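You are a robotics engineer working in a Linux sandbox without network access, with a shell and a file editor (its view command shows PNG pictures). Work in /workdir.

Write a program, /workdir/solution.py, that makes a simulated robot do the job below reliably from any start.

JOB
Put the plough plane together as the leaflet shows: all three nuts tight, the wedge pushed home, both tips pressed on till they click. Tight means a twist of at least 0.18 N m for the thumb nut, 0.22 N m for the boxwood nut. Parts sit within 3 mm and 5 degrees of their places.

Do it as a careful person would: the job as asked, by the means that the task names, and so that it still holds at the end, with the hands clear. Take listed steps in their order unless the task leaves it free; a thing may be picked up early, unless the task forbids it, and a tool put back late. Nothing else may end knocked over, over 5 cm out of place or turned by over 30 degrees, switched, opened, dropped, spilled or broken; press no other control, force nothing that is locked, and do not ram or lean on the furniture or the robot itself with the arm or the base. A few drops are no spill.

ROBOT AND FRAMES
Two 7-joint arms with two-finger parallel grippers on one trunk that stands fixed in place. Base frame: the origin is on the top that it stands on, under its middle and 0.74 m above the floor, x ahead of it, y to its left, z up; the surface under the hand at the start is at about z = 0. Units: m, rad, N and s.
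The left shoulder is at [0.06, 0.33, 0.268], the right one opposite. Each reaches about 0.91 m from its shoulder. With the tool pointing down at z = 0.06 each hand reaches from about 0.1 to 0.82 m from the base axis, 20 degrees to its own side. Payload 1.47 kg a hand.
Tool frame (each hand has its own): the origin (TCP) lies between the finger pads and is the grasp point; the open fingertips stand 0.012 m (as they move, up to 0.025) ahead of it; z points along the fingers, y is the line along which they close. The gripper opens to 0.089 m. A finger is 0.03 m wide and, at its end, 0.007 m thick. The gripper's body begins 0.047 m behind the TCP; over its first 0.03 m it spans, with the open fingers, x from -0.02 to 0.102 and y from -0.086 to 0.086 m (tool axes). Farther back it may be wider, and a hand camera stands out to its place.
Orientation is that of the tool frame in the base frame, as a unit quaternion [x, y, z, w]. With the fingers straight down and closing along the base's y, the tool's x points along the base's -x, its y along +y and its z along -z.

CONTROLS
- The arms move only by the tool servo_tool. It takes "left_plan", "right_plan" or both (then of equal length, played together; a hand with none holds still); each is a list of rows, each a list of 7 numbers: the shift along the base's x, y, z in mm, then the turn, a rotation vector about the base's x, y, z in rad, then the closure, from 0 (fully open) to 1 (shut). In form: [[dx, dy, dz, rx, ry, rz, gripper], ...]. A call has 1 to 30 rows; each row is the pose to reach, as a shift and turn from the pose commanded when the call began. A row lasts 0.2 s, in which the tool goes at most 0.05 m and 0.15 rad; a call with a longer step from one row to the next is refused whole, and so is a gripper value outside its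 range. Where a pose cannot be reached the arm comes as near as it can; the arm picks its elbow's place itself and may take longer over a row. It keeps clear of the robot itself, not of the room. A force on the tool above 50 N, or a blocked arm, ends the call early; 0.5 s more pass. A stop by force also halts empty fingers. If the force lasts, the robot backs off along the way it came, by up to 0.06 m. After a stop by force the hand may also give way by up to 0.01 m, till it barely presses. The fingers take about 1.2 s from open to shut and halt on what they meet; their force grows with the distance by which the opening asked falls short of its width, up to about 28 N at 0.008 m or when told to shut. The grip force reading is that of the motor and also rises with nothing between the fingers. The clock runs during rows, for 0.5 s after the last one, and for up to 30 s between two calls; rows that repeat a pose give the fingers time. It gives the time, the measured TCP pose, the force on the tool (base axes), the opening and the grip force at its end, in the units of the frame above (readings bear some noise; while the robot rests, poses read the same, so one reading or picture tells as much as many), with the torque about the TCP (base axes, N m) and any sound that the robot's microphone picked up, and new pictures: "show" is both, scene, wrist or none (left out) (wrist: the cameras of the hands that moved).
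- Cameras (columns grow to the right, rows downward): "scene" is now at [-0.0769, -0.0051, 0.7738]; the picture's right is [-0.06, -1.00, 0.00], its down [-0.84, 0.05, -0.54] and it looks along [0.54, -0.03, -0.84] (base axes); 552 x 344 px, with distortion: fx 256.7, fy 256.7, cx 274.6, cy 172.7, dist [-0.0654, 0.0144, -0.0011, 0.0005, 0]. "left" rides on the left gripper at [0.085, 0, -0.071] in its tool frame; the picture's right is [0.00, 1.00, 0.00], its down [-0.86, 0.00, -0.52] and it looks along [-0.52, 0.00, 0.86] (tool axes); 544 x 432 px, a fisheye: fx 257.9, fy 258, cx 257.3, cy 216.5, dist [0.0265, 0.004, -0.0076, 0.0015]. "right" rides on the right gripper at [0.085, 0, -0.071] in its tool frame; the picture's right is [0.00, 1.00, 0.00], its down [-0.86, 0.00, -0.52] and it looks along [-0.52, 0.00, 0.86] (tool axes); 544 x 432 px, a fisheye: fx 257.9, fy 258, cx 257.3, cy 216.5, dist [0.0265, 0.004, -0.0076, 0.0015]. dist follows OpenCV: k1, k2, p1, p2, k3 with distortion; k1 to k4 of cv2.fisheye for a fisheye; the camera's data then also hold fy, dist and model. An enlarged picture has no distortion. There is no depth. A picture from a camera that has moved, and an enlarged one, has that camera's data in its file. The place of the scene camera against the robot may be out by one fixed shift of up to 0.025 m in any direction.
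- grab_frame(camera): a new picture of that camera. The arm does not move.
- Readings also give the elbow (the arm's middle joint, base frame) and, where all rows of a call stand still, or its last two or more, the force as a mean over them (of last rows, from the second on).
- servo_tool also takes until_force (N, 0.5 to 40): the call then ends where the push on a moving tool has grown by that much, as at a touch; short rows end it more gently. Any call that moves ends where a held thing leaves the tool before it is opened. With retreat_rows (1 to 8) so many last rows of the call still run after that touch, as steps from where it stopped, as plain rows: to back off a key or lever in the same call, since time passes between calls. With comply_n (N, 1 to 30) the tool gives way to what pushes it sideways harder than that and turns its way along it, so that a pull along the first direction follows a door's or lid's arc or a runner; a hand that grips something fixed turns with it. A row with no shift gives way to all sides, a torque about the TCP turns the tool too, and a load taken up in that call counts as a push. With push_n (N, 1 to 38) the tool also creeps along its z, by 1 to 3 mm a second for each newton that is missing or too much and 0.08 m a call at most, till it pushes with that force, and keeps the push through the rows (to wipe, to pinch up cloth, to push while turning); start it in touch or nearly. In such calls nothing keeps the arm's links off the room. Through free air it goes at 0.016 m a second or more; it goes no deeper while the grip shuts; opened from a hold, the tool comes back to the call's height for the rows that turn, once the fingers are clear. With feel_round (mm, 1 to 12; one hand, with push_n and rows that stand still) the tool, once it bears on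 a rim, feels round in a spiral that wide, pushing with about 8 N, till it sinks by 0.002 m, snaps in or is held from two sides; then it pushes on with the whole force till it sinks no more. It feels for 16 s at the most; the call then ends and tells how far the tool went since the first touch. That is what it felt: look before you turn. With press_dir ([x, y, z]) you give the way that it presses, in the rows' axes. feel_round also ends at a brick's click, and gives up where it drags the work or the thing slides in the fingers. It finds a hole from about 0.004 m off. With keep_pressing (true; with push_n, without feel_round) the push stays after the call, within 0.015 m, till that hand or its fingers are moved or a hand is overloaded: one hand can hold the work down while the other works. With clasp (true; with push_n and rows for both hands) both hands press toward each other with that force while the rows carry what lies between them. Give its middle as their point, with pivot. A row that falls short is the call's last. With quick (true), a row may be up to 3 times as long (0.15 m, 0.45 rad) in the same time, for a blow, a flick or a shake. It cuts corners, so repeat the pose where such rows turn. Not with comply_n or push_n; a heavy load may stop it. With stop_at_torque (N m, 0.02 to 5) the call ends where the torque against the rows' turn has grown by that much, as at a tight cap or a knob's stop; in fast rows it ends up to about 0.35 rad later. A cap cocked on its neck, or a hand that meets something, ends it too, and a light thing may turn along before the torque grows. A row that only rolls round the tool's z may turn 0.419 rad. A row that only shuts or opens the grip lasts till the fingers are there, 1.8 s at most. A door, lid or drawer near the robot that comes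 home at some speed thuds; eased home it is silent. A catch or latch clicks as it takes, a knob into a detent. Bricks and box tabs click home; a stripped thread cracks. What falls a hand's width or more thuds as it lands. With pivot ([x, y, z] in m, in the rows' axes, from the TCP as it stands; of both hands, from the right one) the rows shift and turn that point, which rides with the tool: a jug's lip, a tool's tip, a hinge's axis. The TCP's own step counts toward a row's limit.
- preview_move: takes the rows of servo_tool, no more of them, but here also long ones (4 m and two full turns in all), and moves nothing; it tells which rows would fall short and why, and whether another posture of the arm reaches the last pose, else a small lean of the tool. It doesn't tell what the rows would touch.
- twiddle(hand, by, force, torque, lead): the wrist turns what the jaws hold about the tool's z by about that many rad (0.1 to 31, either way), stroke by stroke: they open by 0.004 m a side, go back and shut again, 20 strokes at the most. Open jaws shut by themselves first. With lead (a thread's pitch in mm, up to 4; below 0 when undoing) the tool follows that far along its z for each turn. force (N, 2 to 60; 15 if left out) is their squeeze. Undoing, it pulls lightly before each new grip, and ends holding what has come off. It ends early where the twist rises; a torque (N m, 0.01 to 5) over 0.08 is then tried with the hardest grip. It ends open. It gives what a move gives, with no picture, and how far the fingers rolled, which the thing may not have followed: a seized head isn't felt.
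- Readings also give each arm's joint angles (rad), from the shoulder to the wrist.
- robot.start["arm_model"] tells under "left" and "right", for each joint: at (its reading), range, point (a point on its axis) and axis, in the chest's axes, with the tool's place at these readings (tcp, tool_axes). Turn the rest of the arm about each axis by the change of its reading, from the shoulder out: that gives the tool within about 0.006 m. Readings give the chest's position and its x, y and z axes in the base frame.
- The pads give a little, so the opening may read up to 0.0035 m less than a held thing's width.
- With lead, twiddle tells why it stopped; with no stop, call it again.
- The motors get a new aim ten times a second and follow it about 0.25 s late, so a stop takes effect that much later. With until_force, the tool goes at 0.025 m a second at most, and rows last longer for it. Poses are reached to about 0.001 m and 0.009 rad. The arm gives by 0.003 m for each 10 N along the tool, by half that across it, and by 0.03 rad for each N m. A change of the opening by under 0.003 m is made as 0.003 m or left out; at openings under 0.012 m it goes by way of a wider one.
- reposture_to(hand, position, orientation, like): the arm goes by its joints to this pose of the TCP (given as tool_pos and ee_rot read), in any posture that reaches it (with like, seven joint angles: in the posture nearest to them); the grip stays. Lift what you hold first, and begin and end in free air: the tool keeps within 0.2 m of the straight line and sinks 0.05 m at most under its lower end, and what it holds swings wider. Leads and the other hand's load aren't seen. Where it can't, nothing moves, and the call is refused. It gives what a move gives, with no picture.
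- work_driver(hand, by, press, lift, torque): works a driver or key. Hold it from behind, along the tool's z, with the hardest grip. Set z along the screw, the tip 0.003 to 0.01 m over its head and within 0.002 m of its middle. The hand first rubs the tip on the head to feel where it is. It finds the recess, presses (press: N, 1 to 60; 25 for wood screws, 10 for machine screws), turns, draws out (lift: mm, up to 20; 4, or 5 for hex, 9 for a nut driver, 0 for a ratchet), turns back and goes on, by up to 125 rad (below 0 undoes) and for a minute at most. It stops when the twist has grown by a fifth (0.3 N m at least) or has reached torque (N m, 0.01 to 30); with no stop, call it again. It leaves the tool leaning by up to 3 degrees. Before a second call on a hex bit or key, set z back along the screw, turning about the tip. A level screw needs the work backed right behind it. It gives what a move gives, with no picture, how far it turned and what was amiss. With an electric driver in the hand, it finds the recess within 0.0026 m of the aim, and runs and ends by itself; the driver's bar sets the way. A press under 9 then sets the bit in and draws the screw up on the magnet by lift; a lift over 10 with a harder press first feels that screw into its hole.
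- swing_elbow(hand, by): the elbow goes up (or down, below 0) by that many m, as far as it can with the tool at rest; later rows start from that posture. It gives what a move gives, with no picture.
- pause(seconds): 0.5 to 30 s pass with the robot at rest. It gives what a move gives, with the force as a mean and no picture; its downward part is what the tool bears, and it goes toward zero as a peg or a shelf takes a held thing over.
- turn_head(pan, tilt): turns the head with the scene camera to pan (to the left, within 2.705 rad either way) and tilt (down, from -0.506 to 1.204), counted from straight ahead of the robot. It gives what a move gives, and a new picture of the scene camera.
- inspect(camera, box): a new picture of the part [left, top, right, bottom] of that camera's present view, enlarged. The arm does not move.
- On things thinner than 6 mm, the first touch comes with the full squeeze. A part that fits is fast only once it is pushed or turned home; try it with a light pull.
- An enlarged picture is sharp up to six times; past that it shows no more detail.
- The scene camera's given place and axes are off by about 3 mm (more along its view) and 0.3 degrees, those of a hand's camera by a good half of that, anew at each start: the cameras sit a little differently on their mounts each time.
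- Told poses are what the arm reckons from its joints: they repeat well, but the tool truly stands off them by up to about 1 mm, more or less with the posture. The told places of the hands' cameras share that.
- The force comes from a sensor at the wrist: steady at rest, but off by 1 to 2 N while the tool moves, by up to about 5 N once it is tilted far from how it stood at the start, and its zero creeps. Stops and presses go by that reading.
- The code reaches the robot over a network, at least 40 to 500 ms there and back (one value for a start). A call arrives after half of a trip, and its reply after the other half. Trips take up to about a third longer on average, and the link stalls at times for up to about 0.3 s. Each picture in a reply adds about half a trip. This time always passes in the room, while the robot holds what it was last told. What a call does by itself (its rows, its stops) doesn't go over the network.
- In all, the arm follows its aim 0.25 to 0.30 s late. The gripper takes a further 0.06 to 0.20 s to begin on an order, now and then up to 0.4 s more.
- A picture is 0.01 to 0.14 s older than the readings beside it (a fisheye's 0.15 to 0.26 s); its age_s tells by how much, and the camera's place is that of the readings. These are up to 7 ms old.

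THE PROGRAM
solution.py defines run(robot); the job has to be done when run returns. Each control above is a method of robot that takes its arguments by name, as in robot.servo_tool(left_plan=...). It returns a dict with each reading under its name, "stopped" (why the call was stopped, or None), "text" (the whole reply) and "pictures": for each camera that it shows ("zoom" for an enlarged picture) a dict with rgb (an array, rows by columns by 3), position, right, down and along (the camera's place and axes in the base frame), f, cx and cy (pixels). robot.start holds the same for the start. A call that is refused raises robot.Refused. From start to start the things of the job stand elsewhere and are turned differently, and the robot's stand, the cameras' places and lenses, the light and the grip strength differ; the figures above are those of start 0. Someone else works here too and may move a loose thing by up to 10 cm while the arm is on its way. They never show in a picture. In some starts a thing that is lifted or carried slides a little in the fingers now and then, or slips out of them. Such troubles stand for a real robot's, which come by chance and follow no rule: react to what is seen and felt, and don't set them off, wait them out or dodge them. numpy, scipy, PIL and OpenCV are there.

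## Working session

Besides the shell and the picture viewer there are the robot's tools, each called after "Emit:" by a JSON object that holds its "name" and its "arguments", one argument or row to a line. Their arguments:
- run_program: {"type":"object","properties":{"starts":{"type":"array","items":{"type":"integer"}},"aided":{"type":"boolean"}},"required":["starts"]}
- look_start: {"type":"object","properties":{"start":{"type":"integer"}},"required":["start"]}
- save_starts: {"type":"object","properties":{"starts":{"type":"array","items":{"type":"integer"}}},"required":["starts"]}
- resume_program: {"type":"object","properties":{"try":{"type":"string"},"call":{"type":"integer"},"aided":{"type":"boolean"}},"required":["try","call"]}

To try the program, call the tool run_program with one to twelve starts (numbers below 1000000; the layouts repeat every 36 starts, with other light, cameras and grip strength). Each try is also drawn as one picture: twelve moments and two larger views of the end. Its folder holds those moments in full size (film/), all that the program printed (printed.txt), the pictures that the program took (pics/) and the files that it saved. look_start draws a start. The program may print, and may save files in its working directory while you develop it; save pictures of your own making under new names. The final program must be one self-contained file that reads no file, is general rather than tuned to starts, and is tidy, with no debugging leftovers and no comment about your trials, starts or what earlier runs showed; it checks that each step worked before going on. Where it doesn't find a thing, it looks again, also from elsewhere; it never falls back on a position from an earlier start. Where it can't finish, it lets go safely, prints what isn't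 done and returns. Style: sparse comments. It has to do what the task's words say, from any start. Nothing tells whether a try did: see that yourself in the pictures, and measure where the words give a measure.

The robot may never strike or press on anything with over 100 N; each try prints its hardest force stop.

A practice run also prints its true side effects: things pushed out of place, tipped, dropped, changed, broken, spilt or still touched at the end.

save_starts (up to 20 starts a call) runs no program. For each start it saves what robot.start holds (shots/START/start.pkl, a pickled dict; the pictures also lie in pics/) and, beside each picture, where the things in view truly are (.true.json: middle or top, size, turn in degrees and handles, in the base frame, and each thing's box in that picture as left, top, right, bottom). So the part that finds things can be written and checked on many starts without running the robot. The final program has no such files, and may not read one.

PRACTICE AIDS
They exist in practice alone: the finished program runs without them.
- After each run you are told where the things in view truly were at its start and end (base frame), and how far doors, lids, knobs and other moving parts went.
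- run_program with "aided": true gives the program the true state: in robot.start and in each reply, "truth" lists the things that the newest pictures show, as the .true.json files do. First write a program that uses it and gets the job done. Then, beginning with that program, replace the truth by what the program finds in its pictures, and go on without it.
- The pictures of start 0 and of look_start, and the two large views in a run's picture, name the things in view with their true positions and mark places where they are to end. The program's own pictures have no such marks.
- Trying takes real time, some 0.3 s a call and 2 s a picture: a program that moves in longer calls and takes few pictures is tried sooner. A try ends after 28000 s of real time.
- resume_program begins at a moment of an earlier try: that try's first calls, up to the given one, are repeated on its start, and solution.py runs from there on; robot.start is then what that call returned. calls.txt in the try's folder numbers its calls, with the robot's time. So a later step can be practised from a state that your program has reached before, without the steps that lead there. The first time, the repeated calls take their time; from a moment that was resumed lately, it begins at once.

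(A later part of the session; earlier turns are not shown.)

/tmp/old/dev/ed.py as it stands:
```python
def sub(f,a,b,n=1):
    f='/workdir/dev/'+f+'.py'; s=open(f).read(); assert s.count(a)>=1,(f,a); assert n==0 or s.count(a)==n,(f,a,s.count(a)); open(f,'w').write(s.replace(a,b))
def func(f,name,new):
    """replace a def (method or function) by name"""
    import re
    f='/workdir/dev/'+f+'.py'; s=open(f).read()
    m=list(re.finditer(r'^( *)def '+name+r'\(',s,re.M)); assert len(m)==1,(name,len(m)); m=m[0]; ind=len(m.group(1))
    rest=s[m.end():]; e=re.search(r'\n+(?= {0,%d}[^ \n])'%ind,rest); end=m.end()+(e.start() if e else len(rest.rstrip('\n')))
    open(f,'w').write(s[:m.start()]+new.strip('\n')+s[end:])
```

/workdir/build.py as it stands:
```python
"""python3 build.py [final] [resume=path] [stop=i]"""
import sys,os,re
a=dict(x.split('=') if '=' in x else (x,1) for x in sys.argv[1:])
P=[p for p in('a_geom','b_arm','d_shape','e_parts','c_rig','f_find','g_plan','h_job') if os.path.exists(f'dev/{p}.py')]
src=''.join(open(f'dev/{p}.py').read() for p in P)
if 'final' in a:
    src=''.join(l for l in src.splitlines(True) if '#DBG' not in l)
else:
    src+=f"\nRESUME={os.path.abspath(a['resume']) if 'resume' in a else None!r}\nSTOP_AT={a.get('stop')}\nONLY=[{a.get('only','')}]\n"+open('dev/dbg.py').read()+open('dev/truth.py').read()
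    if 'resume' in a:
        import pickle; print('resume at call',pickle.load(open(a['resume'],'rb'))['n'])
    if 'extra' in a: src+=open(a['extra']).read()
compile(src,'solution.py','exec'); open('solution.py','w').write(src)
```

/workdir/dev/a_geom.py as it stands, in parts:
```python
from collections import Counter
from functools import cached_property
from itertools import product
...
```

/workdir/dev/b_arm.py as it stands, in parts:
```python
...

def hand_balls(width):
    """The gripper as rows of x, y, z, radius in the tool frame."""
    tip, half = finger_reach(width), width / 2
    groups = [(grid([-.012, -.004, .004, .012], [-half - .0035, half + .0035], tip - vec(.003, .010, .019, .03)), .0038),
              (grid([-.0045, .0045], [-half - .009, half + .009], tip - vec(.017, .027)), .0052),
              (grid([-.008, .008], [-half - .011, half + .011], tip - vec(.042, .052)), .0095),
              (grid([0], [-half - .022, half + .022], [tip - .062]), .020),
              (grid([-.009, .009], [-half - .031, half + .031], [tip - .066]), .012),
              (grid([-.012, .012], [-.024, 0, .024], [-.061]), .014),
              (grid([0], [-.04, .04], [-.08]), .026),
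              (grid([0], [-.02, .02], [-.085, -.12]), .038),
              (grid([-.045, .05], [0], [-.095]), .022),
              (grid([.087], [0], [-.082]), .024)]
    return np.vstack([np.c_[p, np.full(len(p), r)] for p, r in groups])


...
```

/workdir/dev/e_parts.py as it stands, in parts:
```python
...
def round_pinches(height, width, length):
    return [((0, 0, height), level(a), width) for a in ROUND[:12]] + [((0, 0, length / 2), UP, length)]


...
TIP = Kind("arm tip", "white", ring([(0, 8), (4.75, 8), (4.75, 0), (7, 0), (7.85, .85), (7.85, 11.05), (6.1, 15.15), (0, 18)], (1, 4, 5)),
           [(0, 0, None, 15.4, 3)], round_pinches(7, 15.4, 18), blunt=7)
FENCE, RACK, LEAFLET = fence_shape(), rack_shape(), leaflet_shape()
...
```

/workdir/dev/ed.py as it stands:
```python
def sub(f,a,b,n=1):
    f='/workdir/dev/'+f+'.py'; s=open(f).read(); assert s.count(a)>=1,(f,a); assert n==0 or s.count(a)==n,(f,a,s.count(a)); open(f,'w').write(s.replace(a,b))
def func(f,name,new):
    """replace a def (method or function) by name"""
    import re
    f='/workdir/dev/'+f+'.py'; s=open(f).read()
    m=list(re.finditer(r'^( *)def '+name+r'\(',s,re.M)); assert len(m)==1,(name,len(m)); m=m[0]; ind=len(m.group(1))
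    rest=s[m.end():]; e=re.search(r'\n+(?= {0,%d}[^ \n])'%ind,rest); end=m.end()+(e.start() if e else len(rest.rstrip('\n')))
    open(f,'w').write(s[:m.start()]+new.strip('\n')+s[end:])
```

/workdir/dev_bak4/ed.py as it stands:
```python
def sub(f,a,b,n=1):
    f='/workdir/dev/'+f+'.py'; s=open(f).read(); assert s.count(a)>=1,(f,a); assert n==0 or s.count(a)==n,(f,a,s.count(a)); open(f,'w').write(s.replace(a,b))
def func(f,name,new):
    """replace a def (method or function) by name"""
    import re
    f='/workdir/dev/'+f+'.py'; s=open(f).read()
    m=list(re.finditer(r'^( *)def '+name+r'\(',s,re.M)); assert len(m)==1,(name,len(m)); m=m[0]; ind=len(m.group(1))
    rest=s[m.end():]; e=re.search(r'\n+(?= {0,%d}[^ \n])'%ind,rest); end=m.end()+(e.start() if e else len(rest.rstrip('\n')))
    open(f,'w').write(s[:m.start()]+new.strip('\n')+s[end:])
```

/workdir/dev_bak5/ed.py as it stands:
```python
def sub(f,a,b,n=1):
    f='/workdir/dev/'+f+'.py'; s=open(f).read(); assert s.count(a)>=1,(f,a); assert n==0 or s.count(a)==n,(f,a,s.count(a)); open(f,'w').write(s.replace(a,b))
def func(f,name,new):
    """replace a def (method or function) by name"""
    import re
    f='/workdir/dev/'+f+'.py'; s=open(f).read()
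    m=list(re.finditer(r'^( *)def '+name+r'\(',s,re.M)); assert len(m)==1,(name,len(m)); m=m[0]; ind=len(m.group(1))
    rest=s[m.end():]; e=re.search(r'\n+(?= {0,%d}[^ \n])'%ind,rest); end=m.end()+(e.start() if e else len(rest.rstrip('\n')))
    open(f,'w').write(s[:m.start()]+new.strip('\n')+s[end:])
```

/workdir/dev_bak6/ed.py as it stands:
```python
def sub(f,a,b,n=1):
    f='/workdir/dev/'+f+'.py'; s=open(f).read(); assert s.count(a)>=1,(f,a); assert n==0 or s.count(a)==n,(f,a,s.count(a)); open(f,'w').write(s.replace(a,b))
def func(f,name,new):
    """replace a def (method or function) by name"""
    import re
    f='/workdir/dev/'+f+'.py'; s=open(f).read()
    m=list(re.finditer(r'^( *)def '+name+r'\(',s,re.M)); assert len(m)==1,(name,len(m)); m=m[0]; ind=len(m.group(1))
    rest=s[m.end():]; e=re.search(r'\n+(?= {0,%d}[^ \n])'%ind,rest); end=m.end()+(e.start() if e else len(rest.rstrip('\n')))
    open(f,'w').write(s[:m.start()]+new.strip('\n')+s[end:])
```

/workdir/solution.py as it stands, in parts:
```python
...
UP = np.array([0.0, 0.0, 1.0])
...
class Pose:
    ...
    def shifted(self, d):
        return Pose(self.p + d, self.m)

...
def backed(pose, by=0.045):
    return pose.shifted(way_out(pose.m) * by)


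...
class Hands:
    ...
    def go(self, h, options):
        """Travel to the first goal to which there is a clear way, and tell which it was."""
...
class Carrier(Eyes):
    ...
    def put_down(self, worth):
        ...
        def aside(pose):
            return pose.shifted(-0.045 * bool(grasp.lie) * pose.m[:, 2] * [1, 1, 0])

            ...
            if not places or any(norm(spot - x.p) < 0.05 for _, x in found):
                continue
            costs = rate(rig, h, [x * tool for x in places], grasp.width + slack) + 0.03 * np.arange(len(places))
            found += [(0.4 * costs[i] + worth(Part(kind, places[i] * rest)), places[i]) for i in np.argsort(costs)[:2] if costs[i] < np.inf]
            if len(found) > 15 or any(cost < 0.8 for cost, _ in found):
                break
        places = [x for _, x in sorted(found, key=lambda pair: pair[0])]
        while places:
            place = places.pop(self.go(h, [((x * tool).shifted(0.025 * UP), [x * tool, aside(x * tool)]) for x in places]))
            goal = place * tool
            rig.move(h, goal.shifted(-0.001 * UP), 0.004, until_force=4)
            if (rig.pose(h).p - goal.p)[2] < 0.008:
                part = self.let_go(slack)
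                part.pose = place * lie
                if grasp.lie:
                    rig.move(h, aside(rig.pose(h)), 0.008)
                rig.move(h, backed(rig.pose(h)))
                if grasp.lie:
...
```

```bash
cd /workdir && export OMP_NUM_THREADS=1 && python3 - <<'EOF'
exec(open('/workdir/dev/ed.py').read())
sub('a_geom','from functools import cached_property','from functools import cached_property, lru_cache')
sub('b_arm','def hand_balls(width):','@lru_cache\ndef hand_balls(width):')
EOF
sed -i "s/if x\[0\]!='-'\];\",\"\")/if x[0]!='-']; \",\"\")/" /tmp/tipmap.py
(timeout 500 python3 /tmp/tipmap.py 27 > /tmp/t1.txt 2>&1 &) ; timeout 500 python3 /tmp/tipmap.py 4 > /tmp/t2.txt 2>&1; sleep 5; cat /tmp/t1.txt /tmp/t2.txt
```

```text
[-0.12 -0.04  0.  ]  23 1.0 (0, 0.011)        28 1.0 (0, 0.011)        32 1.0 (0, 0.011)        35 1.0 (0, 0.011)        50 1.0 (0, 0.011)      
[-0.09 -0.04  0.  ]   4 2.8 (0, -0.011)        5 2.3 (0, -0.011)        5 2.1 (0, -0.011)        5 2.8 (0, -0.011)        7 2.2 (0, -0.011)     
[-0.06 -0.04  0.  ]   -                        1 3.6 (1.1, 0)           1 3.4 (1.1, 0)           1 4.1 (0.9, 0.011)       3 3.5 (1.1, 0)        
[-0.03 -0.04  0.  ]   2 2.8 (0, -0.011)        3 2.3 (0, -0.011)        3 2.1 (0, -0.011)        3 2.8 (0, -0.011)        5 2.2 (0, -0.011)     
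[ 0.   -0.04  0.  ]   -                        1 3.7 (1.1, 0)           1 3.5 (1.1, 0)           1 4.2 (0.9, 0.011)       4 3.6 (1.1, 0)        
[ 0.03 -0.04  0.  ]   -                        1 3.8 (1.1, 0)           1 3.9 (1.1, 0)           2 4.2 (0.9, 0.011)       3 3.9 (1.1, 0)        
[ 0.06 -0.04  0.  ]   -                        2 3.7 (1.1, 0)           2 3.9 (1.1, 0)           2 5.4 (0.9, 0.011)       4 3.8 (1.1, 0)        
[ 0.09 -0.04  0.  ]   -                        2 3.8 (1.1, 0)           2 3.6 (1.1, 0)           2 4.3 (0.9, 0.011)       4 3.7 (1.1, 0)        
[ 0.12 -0.04  0.  ]  28 1.1 (0, 0.011)        36 1.0 (0, 0.011)        44 0.9 (0, 0.011)        54 1.1 (0, 0.011)        88 0.9 (0, 0.011)      
[ 0.07 -0.04  0.  ]   -                        2 3.8 (1.1, 0)           2 3.9 (1.1, 0)           2 4.2 (0.9, 0.011)       4 3.9 (1.1, 0)        
[ 0.05 -0.04  0.  ]   -                        1 4.9 (1.1, 0)           1 4.8 (1.1, 0)           2 5.4 (0.9, 0.011)       3 4.9 (1.1, 0)        
[0.13 0.   0.  ]   4 2.0 (0, -0.011)        4 2.0 (0, -0.011)        6 2.0 (0, -0.011)        6 2.0 (0, -0.011)        8 2.0 (0, -0.011)     
[0.13 0.04 0.  ]   4 1.9 (0, -0.011)        6 1.9 (0, -0.011)        8 1.8 (0, 0.011)         6 1.9 (0, -0.011)       12 1.9 (0, -0.011)     
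[0.   0.08 0.  ]   2 1.6 (0, -0.011)        2 1.6 (0, -0.011)        2 1.6 (0, -0.011)        2 1.6 (0, -0.011)        2 1.6 (0, -0.011)     
[ 0.11 -0.01  0.02]   6 2.4 (0, -0.011)        8 2.1 (0, -0.011)        8 1.9 (0, -0.011)       24 2.4 (0, -0.011)       30 2.0 (0, -0.011)     
[-0.11 -0.01  0.02]   2 2.3 (0, -0.011)        4 1.5 (0, -0.011)        4 1.3 (0, -0.011)        6 2.3 (0, -0.011)       12 1.4 (0, -0.011)     
[0.11 0.03 0.02]   8 2.4 (0, -0.011)       10 2.2 (0, -0.011)       13 1.9 (0, -0.011)       32 2.4 (0, -0.011)       35 2.0 (0, -0.011)     
[ 0.   -0.03  0.02]   -                        -                        -                        -                        -                     
[ 0.09 -0.03  0.02]   -                        -                        -                        2 4.4 (0.9, 0.011)       2 4.4 (0.9, 0.011)    
[-0.03 -0.03  0.02]   -                        -                        -                        -                        -                     
[ 0.03 -0.03  0.02]   -                        -                        -                        -                        -                     
[0.   0.07 0.02]  13 1.3 (0, -0.011)       20 1.1 (0, -0.011)       32 1.1 (0, -0.011)       45 1.3 (0, -0.011)       99 1.1 (0, -0.011)     
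[0.   0.05 0.03]  25 0.7 (0, -0.006)       32 0.5 (0, -0.006)       32 0.5 (0, -0.006)       76 0.7 (0, -0.006)       80 0.5 (0, -0.006)     
[-0.12 -0.04  0.  ]  28 0.9 (0, 0.011)        38 0.9 (0, 0.011)        46 0.9 (0, 0.011)        54 0.9 (0, 0.011)        90 0.9 (0, 0.011)      
[-0.09 -0.04  0.  ]   4 2.8 (0, -0.011)        6 2.2 (0, -0.011)        6 2.1 (0, -0.011)        6 2.8 (0, -0.011)       10 2.1 (0, -0.011)     
[-0.06 -0.04  0.  ]   -                        2 3.7 (1.1, 0)           2 3.6 (1.1, 0)           2 4.2 (0.9, 0.011)       6 3.7 (1.1, 0)        
[-0.03 -0.04  0.  ]   2 2.8 (0, -0.011)        3 2.3 (0, -0.011)        3 2.1 (0, -0.011)        4 2.8 (0, -0.011)        7 2.2 (0, -0.011)     
[ 0.   -0.04  0.  ]   -                        1 3.7 (1.1, 0)           1 3.5 (1.1, 0)           1 4.2 (0.9, 0.011)       4 3.6 (1.1, 0)        
[ 0.03 -0.04  0.  ]   -                        1 3.7 (1.1, 0)           1 3.9 (1.1, 0)           1 4.1 (0.9, 0.011)       2 3.8 (1.1, 0)        
[ 0.06 -0.04  0.  ]   -                        1 3.6 (1.1, 0)           1 3.7 (1.1, 0)           1 5.3 (0.9, 0.011)       2 3.7 (1.1, 0)        
[ 0.09 -0.04  0.  ]   -                        1 3.5 (1.1, 0)           1 3.4 (1.1, 0)           1 4.1 (0.9, 0.011)       2 3.5 (1.1, 0)        
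[ 0.12 -0.04  0.  ]  23 1.1 (0, -0.011)       26 1.1 (0, -0.011)       30 1.0 (0, 0.011)        35 1.1 (0, -0.011)       48 1.1 (0, -0.011)     
[ 0.07 -0.04  0.  ]   -                        1 3.6 (1.1, 0)           1 3.8 (1.1, 0)           1 4.1 (0.9, 0.011)       2 3.7 (1.1, 0)        
[ 0.05 -0.04  0.  ]   -                        1 4.8 (1.1, 0)           1 4.7 (1.1, 0)           1 5.3 (0.9, 0.011)       2 4.8 (1.1, 0)        
[0.13 0.   0.  ]   2 1.4 (0, -0.011)        2 1.4 (0, -0.011)        2 1.4 (0, -0.011)        2 1.4 (0, -0.011)        2 1.4 (0, -0.011)     
[0.13 0.04 0.  ]   2 1.5 (0, -0.011)        4 1.5 (0, -0.011)        4 1.5 (0, -0.011)        2 1.5 (0, -0.011)        6 1.5 (0, -0.011)     
[0.   0.08 0.  ]   2 1.6 (0, -0.011)        2 1.6 (0, -0.011)        2 1.6 (0, -0.011)        2 1.6 (0, -0.011)        2 1.6 (0, -0.011)     
[ 0.11 -0.01  0.02]   6 1.8 (0, -0.011)        8 1.5 (0, -0.011)        8 1.3 (0, -0.011)       10 1.8 (0, -0.011)       16 1.4 (0, -0.011)     
[-0.11 -0.01  0.02]   2 2.9 (0, -0.011)        4 2.1 (0, -0.011)        4 1.9 (0, -0.011)       20 2.6 (-0.3, -0.011)    26 2.0 (0, -0.011)     
[0.11 0.03 0.02]   6 1.9 (0, -0.011)        8 1.6 (0, -0.011)        8 1.3 (0, -0.011)        9 1.9 (0, -0.011)       11 1.5 (0, -0.011)     
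[ 0.   -0.03  0.02]   -                        -                        -                        -                        -                     
[ 0.09 -0.03  0.02]   -                        -                        -                        1 4.1 (0.9, 0.011)       1 4.1 (0.9, 0.011)    
[-0.03 -0.03  0.02]   -                        -                        -                        -                        -                     
[ 0.03 -0.03  0.02]   -                        -                        -                        -                        -                     
[0.   0.07 0.02]  13 1.3 (0, -0.011)       22 1.1 (0, -0.011)       34 1.1 (0, -0.011)       48 1.3 (0, -0.011)      106 1.1 (0, -0.011)     
[0.   0.05 0.03]  25 0.7 (0, -0.006)       32 0.5 (0, -0.006)       32 0.5 (0, -0.006)       78 0.7 (0, -0.006)       81 0.5 (0, -0.006)     
```

```bash
cd /workdir && export OMP_NUM_THREADS=1 && python3 - <<'EOF'
exec(open('/workdir/dev/ed.py').read())
sub('e_parts','''round_pinches(7, 15.4, 18), blunt=7)''','''round_pinches(7, 15.4, 18), rough=[(0, 0, None, 15.4, 7)], blunt=7)''')
EOF
python3 build.py && (timeout 560 python3 dev/fuzz.py 300 335 > /tmp/f1.txt 2>&1 &) ; timeout 560 python3 dev/mock.py 1 9 10 15 17 24 29 35 > /tmp/m1.txt 2>&1; cut -c1-220 /tmp/m1.txt; cut -c1-200 /tmp/f1.txt
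```

```text
1 t446 n182 j2 cpu20 (np.float64(0.031), 'boxwood nut', 'left', 'travel') r r r r r/4.2 r r0.3 r/5.2 Fr/5.2 r r r 
9 t471 n192 j1 cpu24 (np.float64(0.016), 'thumb nut', 'left', 'take') l l l l Fl/4.2 l l l/5.2 l/5.2 Fl l l 
10 t468 n191 j0 cpu19 (np.float64(0.013), 'wedge', 'right', 'travel') l l l l l/4.2 l l l/5.2 Fl/5.2 Fl l l0.15 
15 t479 n195 j0 cpu67 (np.float64(0.014), 'spacer collar', 'right', 'travel') r Fl l0.15 l l/4.2 l l r/5.2 <With the boxwood nut: the left arm has no clear way. ['pick', 'take', 'go', 'go']>Fl/5.2 l l l 
17 t468 n190 j2 cpu27 (np.float64(0.02), 'spacer collar', 'right', 'travel') r Fr0.15 r Fr l/4.2 r r0.3 r/5.2 r/5.2 r r r0.15 
24 t454 n182 j1 cpu19 (np.float64(0.014), 'boxwood nut', 'right', 'travel') l r l r r/4.2 r r r/5.2 r/5.2 l r r0.3 
29 t453 n183 j0 cpu17 (np.float64(0.027), 'boxwood nut', 'left', 'travel') l l r0.15 l l/4.2 l l l/5.2 Fl/5.2 l l l 
35 t430 n176 j1 cpu17 (np.float64(0.014), 'brass washer', 'left', 'travel') r r r r0.15 l/4.2 r r0.3 l/5.2 l/5.2 r r r 
300 L2 boxwood nut [0.2  0.11] f[ 0.2  -0.15] tilt 1.3 t119 cpu3 0.007 F
```

```bash
cd /workdir && sleep 100; cut -c1-200 /tmp/f1.txt; ps aux | grep fuzz | head -3
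```

```text
300 L2 boxwood nut [0.2  0.11] f[ 0.2  -0.15] tilt 1.3 t119 cpu3 0.007 F
301 L9 thumb nut [ 0.09 -0.05] f[0.41 0.02] tilt 0.7 t107 cpu218 0.051 < the left arm has no clear way. ['pick', 'take', 'go', 'go']>< the right arm has no clear way. ['pick', 'take', 'go', 'go']>FAIL
302 L29 arm tip [ 0.37 -0.14] f[0.13 0.11] tilt 1.6 t75 cpu11 0.05 F< the left arm has no clear way. ['pick', '<lambda>', 'shelve', 'put_down', 'go', 'go']>F
303 L15 depth stop [ 0.4 -0.1] f[0.15 0.06] tilt 1.6 t70 cpu4 0.085 F
304 L27 brass washer [ 0.36 -0.  ] f[ 0.14 -0.03] tilt 0.0 t44 cpu2 0.06 
305 L12 wedge [ 0.55 -0.15] f[-0.05  0.12] tilt 1.6 t42 cpu33 0.011 FSHORT(move)<look: the left arm has no clear way>< the left arm has no clear way. ['pick', 'take', 'go', 'go', 'travel']>< the left 
306 L29 spacer collar [0.51 0.1 ] f[-0.01 -0.14] tilt 0.0 t45 cpu1 0.058 
307 L34 boxwood nut [ 0.2  -0.22] f[0.2  0.18] tilt 1.6 t115 cpu3 0.027 F
308 L22 boxwood nut [0.08 0.02] f[ 0.42 -0.05] tilt 1.3 t151 cpu8 0.013 FF
309 L21 depth stop [0.37 0.05] f[ 0.03 -0.09] tilt 1.6 t69 cpu3 0.068 F
310 L5 brass washer [0.13 0.03] f[ 0.37 -0.07] tilt 0.0 t40 cpu3 0.027 
311 L13 stock [0.66 0.09] f[-0.11 -0.12] tilt 0.6 t65 cpu4 0.094 F
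312 L1 brass washer [ 0.86 -0.03] f[ 0.36 -0.07] tilt 0.0 t55 cpu5 0.079 F
agent    14828  0.0  0.0   7696  3276 ?        S    13:50   0:00 timeout 560 python3 dev/fuzz.py 300 335
agent    14853  0.0  0.0   4320  2672 ?        S    13:55   0:00 grep fuzz
```

```bash
cd /workdir && export OMP_NUM_THREADS=1 && cat dev/mock.py; timeout 200 python3 dev/fuzz.py -v 305 306 2>&1 | cut -c1-220 | head -50
```

```text
"""Kinematic dry run of the planner on saved layouts: python3 dev/mock.py [-v] [-jN] starts...   (-jN: jitter seed N)"""
PIECES=('a_geom','b_arm','d_shape','e_parts','c_rig','f_find','g_plan','h_job')
exec(open('/workdir/dev/lib.py').read())
exec(open('/workdir/dev/data.py').read())
from tab import things
import traceback
VERB='-v' in sys.argv
JIT=[int(x[2:]) for x in sys.argv if x.startswith('-j')]
class Mock:
    class Refused(Exception): pass
    def __init__(s,n):
        s.start=start(n); s.st={k:v for k,v in s.start.items() if k!='pictures'}; s.t=0; s.n=0; s.worst=(1,None); s.notes=[]
    def set(s,h,q):
        p,m=s.job.rig.arms[h].forward(q); s.st[h+'_joint angles']=np.array(q).ravel(); s.st[h+'_tool_pos']=p[0]; s.st[h+'_ee_rot']=Rotation.from_matrix(m[0]).as_quat()
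    def reply(s,**k): s.n+=1; return {**s.st,'stopped':None,'text':'heard: snap',**k}
    def servo_tool(s,left_plan=None,right_plan=None,**o):
        stopped=None; fr=[f.name for f in traceback.extract_stack()]
        for h,plan in(('left',left_plan),('right',right_plan)):
            if plan is None: continue
            assert 1<=len(plan)<=30
            T=s.job.rig.pose(h); q=np.array(s.st[h+'_joint angles']); last=np.zeros(7); Q=[]
            if 'until_force' in o and fr[-5] in('press','drive_wedge','set_tip','start_nut'): plan=plan[:max(1,len(plan)//3)]; stopped='force'
            for r in plan:
                r=np.array(r); assert norm(r[:3]-last[:3])<=50.01 and norm(rotvec(rot(r[3:6])@rot(last[3:6]).T))<=(0.42 if norm(r[:3]-last[:3])<.5 else 0.1501),(r,last,fr)
                s.t+=max(.2,norm(r[:3]-last[:3])/25 if 'until_force' in o else 0); last=r
                q,miss=s.job.rig.arms[h].solve(q,T.p+r[:3]*MM,(rot(r[3:6])@T.m)[None]); Q.append(q[0])
                if miss[0]>.002 or not ((q>s.job.rig.arms[h].low)&(q<s.job.rig.arms[h].high)).all(): s.notes.append(f'SHORT({fr[-5]})')
            c=s.job.rig.clearance(h,np.array(Q)).min()
            if c<s.worst[0] and s.n>3: s.worst=(round(c,3),s.step,h,fr[-5])
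            s.set(h,q); w=OPEN*(1-r[6])
            f=sys._getframe()
            while f and not isinstance(f.f_locals.get('grasp'),Grasp): f=f.f_back
            if s.job.carried: w=max(w,s.job.grasp.width)
            elif r[6]>.99 and 'take' in fr and fr[-4]=='grip': w=f.f_locals['grasp'].width
            s.st[h+'_force']=[0,0,-5 if 'start_nut' in fr and len(plan)==4 and not o else 0]
            s.t+=.9+abs(w-s.st[h+'_grip_width'])*13; s.st[h+'_grip_width']=w
            if VERB: print('   servo',fr[-6:-3],h,len(plan),s.st[h+'_tool_pos'],q[0],round(c,3))
        if 'stop_at_torque' in o and 'roll' in fr: stopped='the torque grew'
        return s.reply(stopped=stopped)
    def reposture_to(s,hand,position,orientation,like):
        s.t+=4; s.set(hand,np.array(like)); s.jumps=getattr(s,'jumps',0)+1
        if VERB: print('   reposture',hand,np.array(like))
        return s.reply()
    def twiddle(s,**k): s.t+=12; return s.reply(stopped='rose to the torque')
class V: blockers=[]; pose=Pose([0,0,1])
def borrowed(*a): return 0
def zoom(rig,*a): rig.robot.t+=.7; return V()
Rig.zoom=zoom
def fit(views,shape,pose,*a,**k): return pose,1.0
Job.search=lambda s,*a,**k:None
Job.lie_of=lambda s,part,view,pose:(pose,1.0)
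def _gap(s,seat): seat.part.pose=seat.place; return -0.002
Job.gap=_gap
Job.sight=lambda s,seat:(seat.place,1.0)
def why(rig,h,goal,then):
    arm,here,q0=rig.arms[h],rig.pose(h),rig.joints(h)
    print('  here',here.p,q0,'goal',goal.p,'yaw',round(heading(goal.m[:,0]),2),'tilt',round(goal.tilt,2),'now',rig.clearance(h,q0))
    sequel=[x for a,b in zip([goal,*then],then) for x in steps(a,b,0.03)]
    c=lambda q: None if q is None else round(float(rig.clearance(h,q).min()),3)
    for hs in(.05,.14,.22):
        r=rig.climb(h,here,q0)[hs]; f=rig.climb(h,goal,arm.postures([goal])[0][0])[hs]; start,end=r[-1],f[-1]; first=r and rig.trace(h,q0,r); print('  ',hs,start.p,end.p,'rise',r and c(first),'fall',bool(f))
        if first is None or not f: continue
        for sw in(0,.45,-.45,.9):
            q1,ok=arm.postures([end],sw)
            if ok[0]:
                sweep=np.linspace(first[-1],q1[0],60); print('     sw',sw,q1[0],'way',round(rig.way_clearance(h,*arm.forward(sweep)).min(),3),'sweep',c(sweep),'fall',c(rig.trace(h,q1,f[::-1]+[goal]+sequel)))
_go=Job.go
def go(self,h,options):
    if '-w' in sys.argv and options and not any(self.rig.plan(h,*o) for o in options[:8]): why(self.rig,h,*options[0])
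    return _go(self,h,options)
Job.go=go
_print=print
for n in [int(x) for x in sys.argv[1:] if x[0]!='-']:
    m=Mock(n); job=m.job=Job(m); T=things(n if n%36 else 36) ; T=things(n)+([{'name':'arm tip','centre':[.63,.105,.009],'yaw':0}] if n==0 else []); from_truth(job.room,T); t=time.time(); notes=m.notes
    if JIT:
        rng=np.random.default_rng(JIT[0]*100+n)
        for p in job.room.parts:
            if p.kind is WASHER or p.pose.p[2]>0: continue
            for k in range(20):
                x=flat(p.pose.p+level(rng.uniform(0,7))*rng.uniform(.03,.1),p.pose.yaw+rng.uniform(-.7,.7)); c=x(p.kind.corners)
                if job.room.near_things(c,p,False).min()>.008 and job.room.far_things(c).min()>.015 and min(norm(x.p-job.rig.arms[h].shoulder*[1,1,0]) for h in HANDS)>.17 and norm(x.p)<.88: p.pose=x; break
    for h in HANDS: m.set(h,m.st[h+'_joint angles']); job.rig.aim[h]=job.rig.reading(h)
    f0=job.shelve
    job.shelve=lambda kind:(notes.append('F'+kind.name[:2]*(kind.name!=m.step)),f0(kind))
    def print(*a,**k):
        if str(a[0]).startswith('With'): notes.append(f'<{a[0]} {[f.name for f in traceback.extract_tb(sys.exc_info()[2])][1:]}>')
        else: _print(*a,**k)
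    try:
        m.step='park'; job.park(opposite(job.free_hand)); job.park(job.free_hand)
        for seat in job.seats:
            m.step=seat.kind.name
            if VERB: print(seat.kind.name)
            job.fill(seat); notes.append(job.grasp.hand[0]+(f'{job.grasp.stance[1]}' if job.grasp.stance and job.grasp.stance[1] else '')+(f'/{seat.sweep:.1f}' if seat.sweep else '')+' ')
        m.step='end'; job.withdraw(job.seats[0])
    except Failed as e: notes.append(f'FAIL {m.step}: {e}')
    _print(n,f't{m.t:.0f} n{m.n} j{getattr(m,"jumps",0)} cpu{time.time()-t:.0f}',m.worst,''.join(dict.fromkeys(notes) if 'FAIL' in notes[-1] else notes)[:700].replace('np.float64',''),flush=True)
   servo ['go', 'travel', 'follow'] right 22 [ 0.39 -0.32  0.42] [-0.16 -0.44  0.13  1.9   0.06  1.67 -0.43] 0.003
   servo ['go', 'travel', 'follow'] right 4 [ 0.39 -0.33  0.44] [-0.24 -0.43  0.17  1.84  0.07  1.73 -0.08] 0.053
   servo ['go', 'travel', 'follow'] left 22 [0.36 0.41 0.39] [-0.17 -0.52 -0.05  2.05 -0.03  1.62 -0.65] 0.168
   servo ['go', 'travel', 'follow'] left 9 [0.33 0.52 0.44] [-0.46 -0.43 -0.09  1.84 -0.04  1.72  0.04] 0.166
   servo ['go', 'travel', 'follow'] left 21 [ 0.51 -0.16  0.07] [ 0.42  0.96  0.66  1.22 -0.58  1.14  1.09] 0.065
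   servo ['pick', 'take', 'grip'] left 1 [ 0.51 -0.16  0.07] [ 0.42  0.96  0.66  1.22 -0.58  1.14  1.09] 0.065
   servo ['pick', 'take', 'follow'] left 6 [ 0.51 -0.16  0.03] [ 0.43  1.03  0.63  1.23 -0.61  1.06  1.1 ] 0.067
   servo ['pick', 'take', 'grip'] left 1 [ 0.51 -0.16  0.03] [ 0.43  1.03  0.63  1.23 -0.61  1.06  1.1 ] 0.067
   servo ['go', 'travel', 'follow'] left 4 [ 0.51 -0.16  0.17] [ 0.44  0.87  0.7   1.09 -0.52  1.34  1.05] 0.09
   reposture left [ 1.27  0.84  0.    1.15 -0.41  2.02 -2.03]
   servo ['go', 'travel', 'follow'] left 3 [ 0.29 -0.09  0.06] [ 1.26  0.97  0.01  1.2  -0.39  1.85 -1.96] 0.039
   servo ['put_down', 'move', 'follow'] left 7 [ 0.29 -0.09  0.04] [ 1.26  1.02  0.01  1.19 -0.39  1.82 -1.95] 0.028
   servo ['put_down', 'let_go', 'grip'] left 1 [ 0.29 -0.09  0.04] [ 1.26  1.02  0.01  1.19 -0.39  1.82 -1.95] 0.028
   servo ['put_down', 'move', 'follow'] left 5 [ 0.29 -0.12  0.04] [ 1.29  1.2  -0.    0.86 -0.38  1.96 -1.98] 0.012
   servo ['put_down', 'move', 'follow'] left 2 [ 0.27 -0.14  0.06] [ 1.35  1.56 -0.29  0.13 -0.16  2.3  -2.15] 0.011
305 L12 wedge [ 0.55 -0.15] f[-0.05  0.12] tilt 1.6 t42 cpu34 0.011 FSHORT(move)<look: the left arm has no clear way>< the left arm has no clear way. ['pick', 'take', 'go', 'go', 'travel']>< the left arm has no clear way
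```

```bash
cd /workdir && export OMP_NUM_THREADS=1 && python3 - <<'EOF'
exec(open('/workdir/dev/ed.py').read())
sub('h_job','''            place = places.pop(self.go(h, [((x * tool).shifted(0.025 * UP), [x * tool, aside(x * tool)]) for x in places]))
''','''            goals = [x * tool for x in places]
            place = places.pop(self.go(h, [(x.shifted(0.025 * UP), [x, aside(x), backed(aside(x))]) for x in goals]))
''')
EOF
timeout 200 python3 dev/fuzz.py 305 306 2>&1 | cut -c1-220; sed -n '14,$p' /tmp/f1.txt | cut -c1-200; python3 build.py final; wc solution.py
```

```text
305 L12 wedge [ 0.55 -0.15] f[-0.05  0.12] tilt 1.6 t94 cpu11 0.031 F
313 L12 boxwood nut [ 0.33 -0.06] f[0.17 0.03] tilt 0.0 t151 cpu16 0.019 FF
314 L17 arm tip [0.65 0.06] f[0.15 0.02] tilt 1.6 t102 cpu8 0.026 FF
315 L23 arm tip [ 0.42 -0.19] f[0.08 0.16] tilt 0.0 t99 cpu12 0.052 FF
316 L1 arm tip [ 0.78 -0.14] f[ 0.28 -0.18] tilt 1.6 t69 cpu5 0.04 F
317 L8 arm tip [ 0.63 -0.1 ] f[ 0.13 -0.14] tilt 1.6 t72 cpu4 0.077 F
318 L5 arm tip [0.39 0.02] f[ 0.11 -0.06] tilt 0.0 t91 cpu10 0.055 FF
319 L32 depth stop [ 0.33 -0.09] f[0.17 0.05] tilt 0.3 t73 cpu7 0.032 F
320 L11 arm tip [0.5 0.1] f[ 0.   -0.14] tilt 0.0 t92 cpu11 0.069 FF
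  2246  14122 113088 solution.py
```

```bash
cd /workdir && pkill -f fuzz.py; cp -r dev dev_bak7 && python3 build.py && df -h . | tail -1 && du -sh runs
```

```text
/dev/vda        252G  6.5G   75G   8% /
4.9G	runs
```

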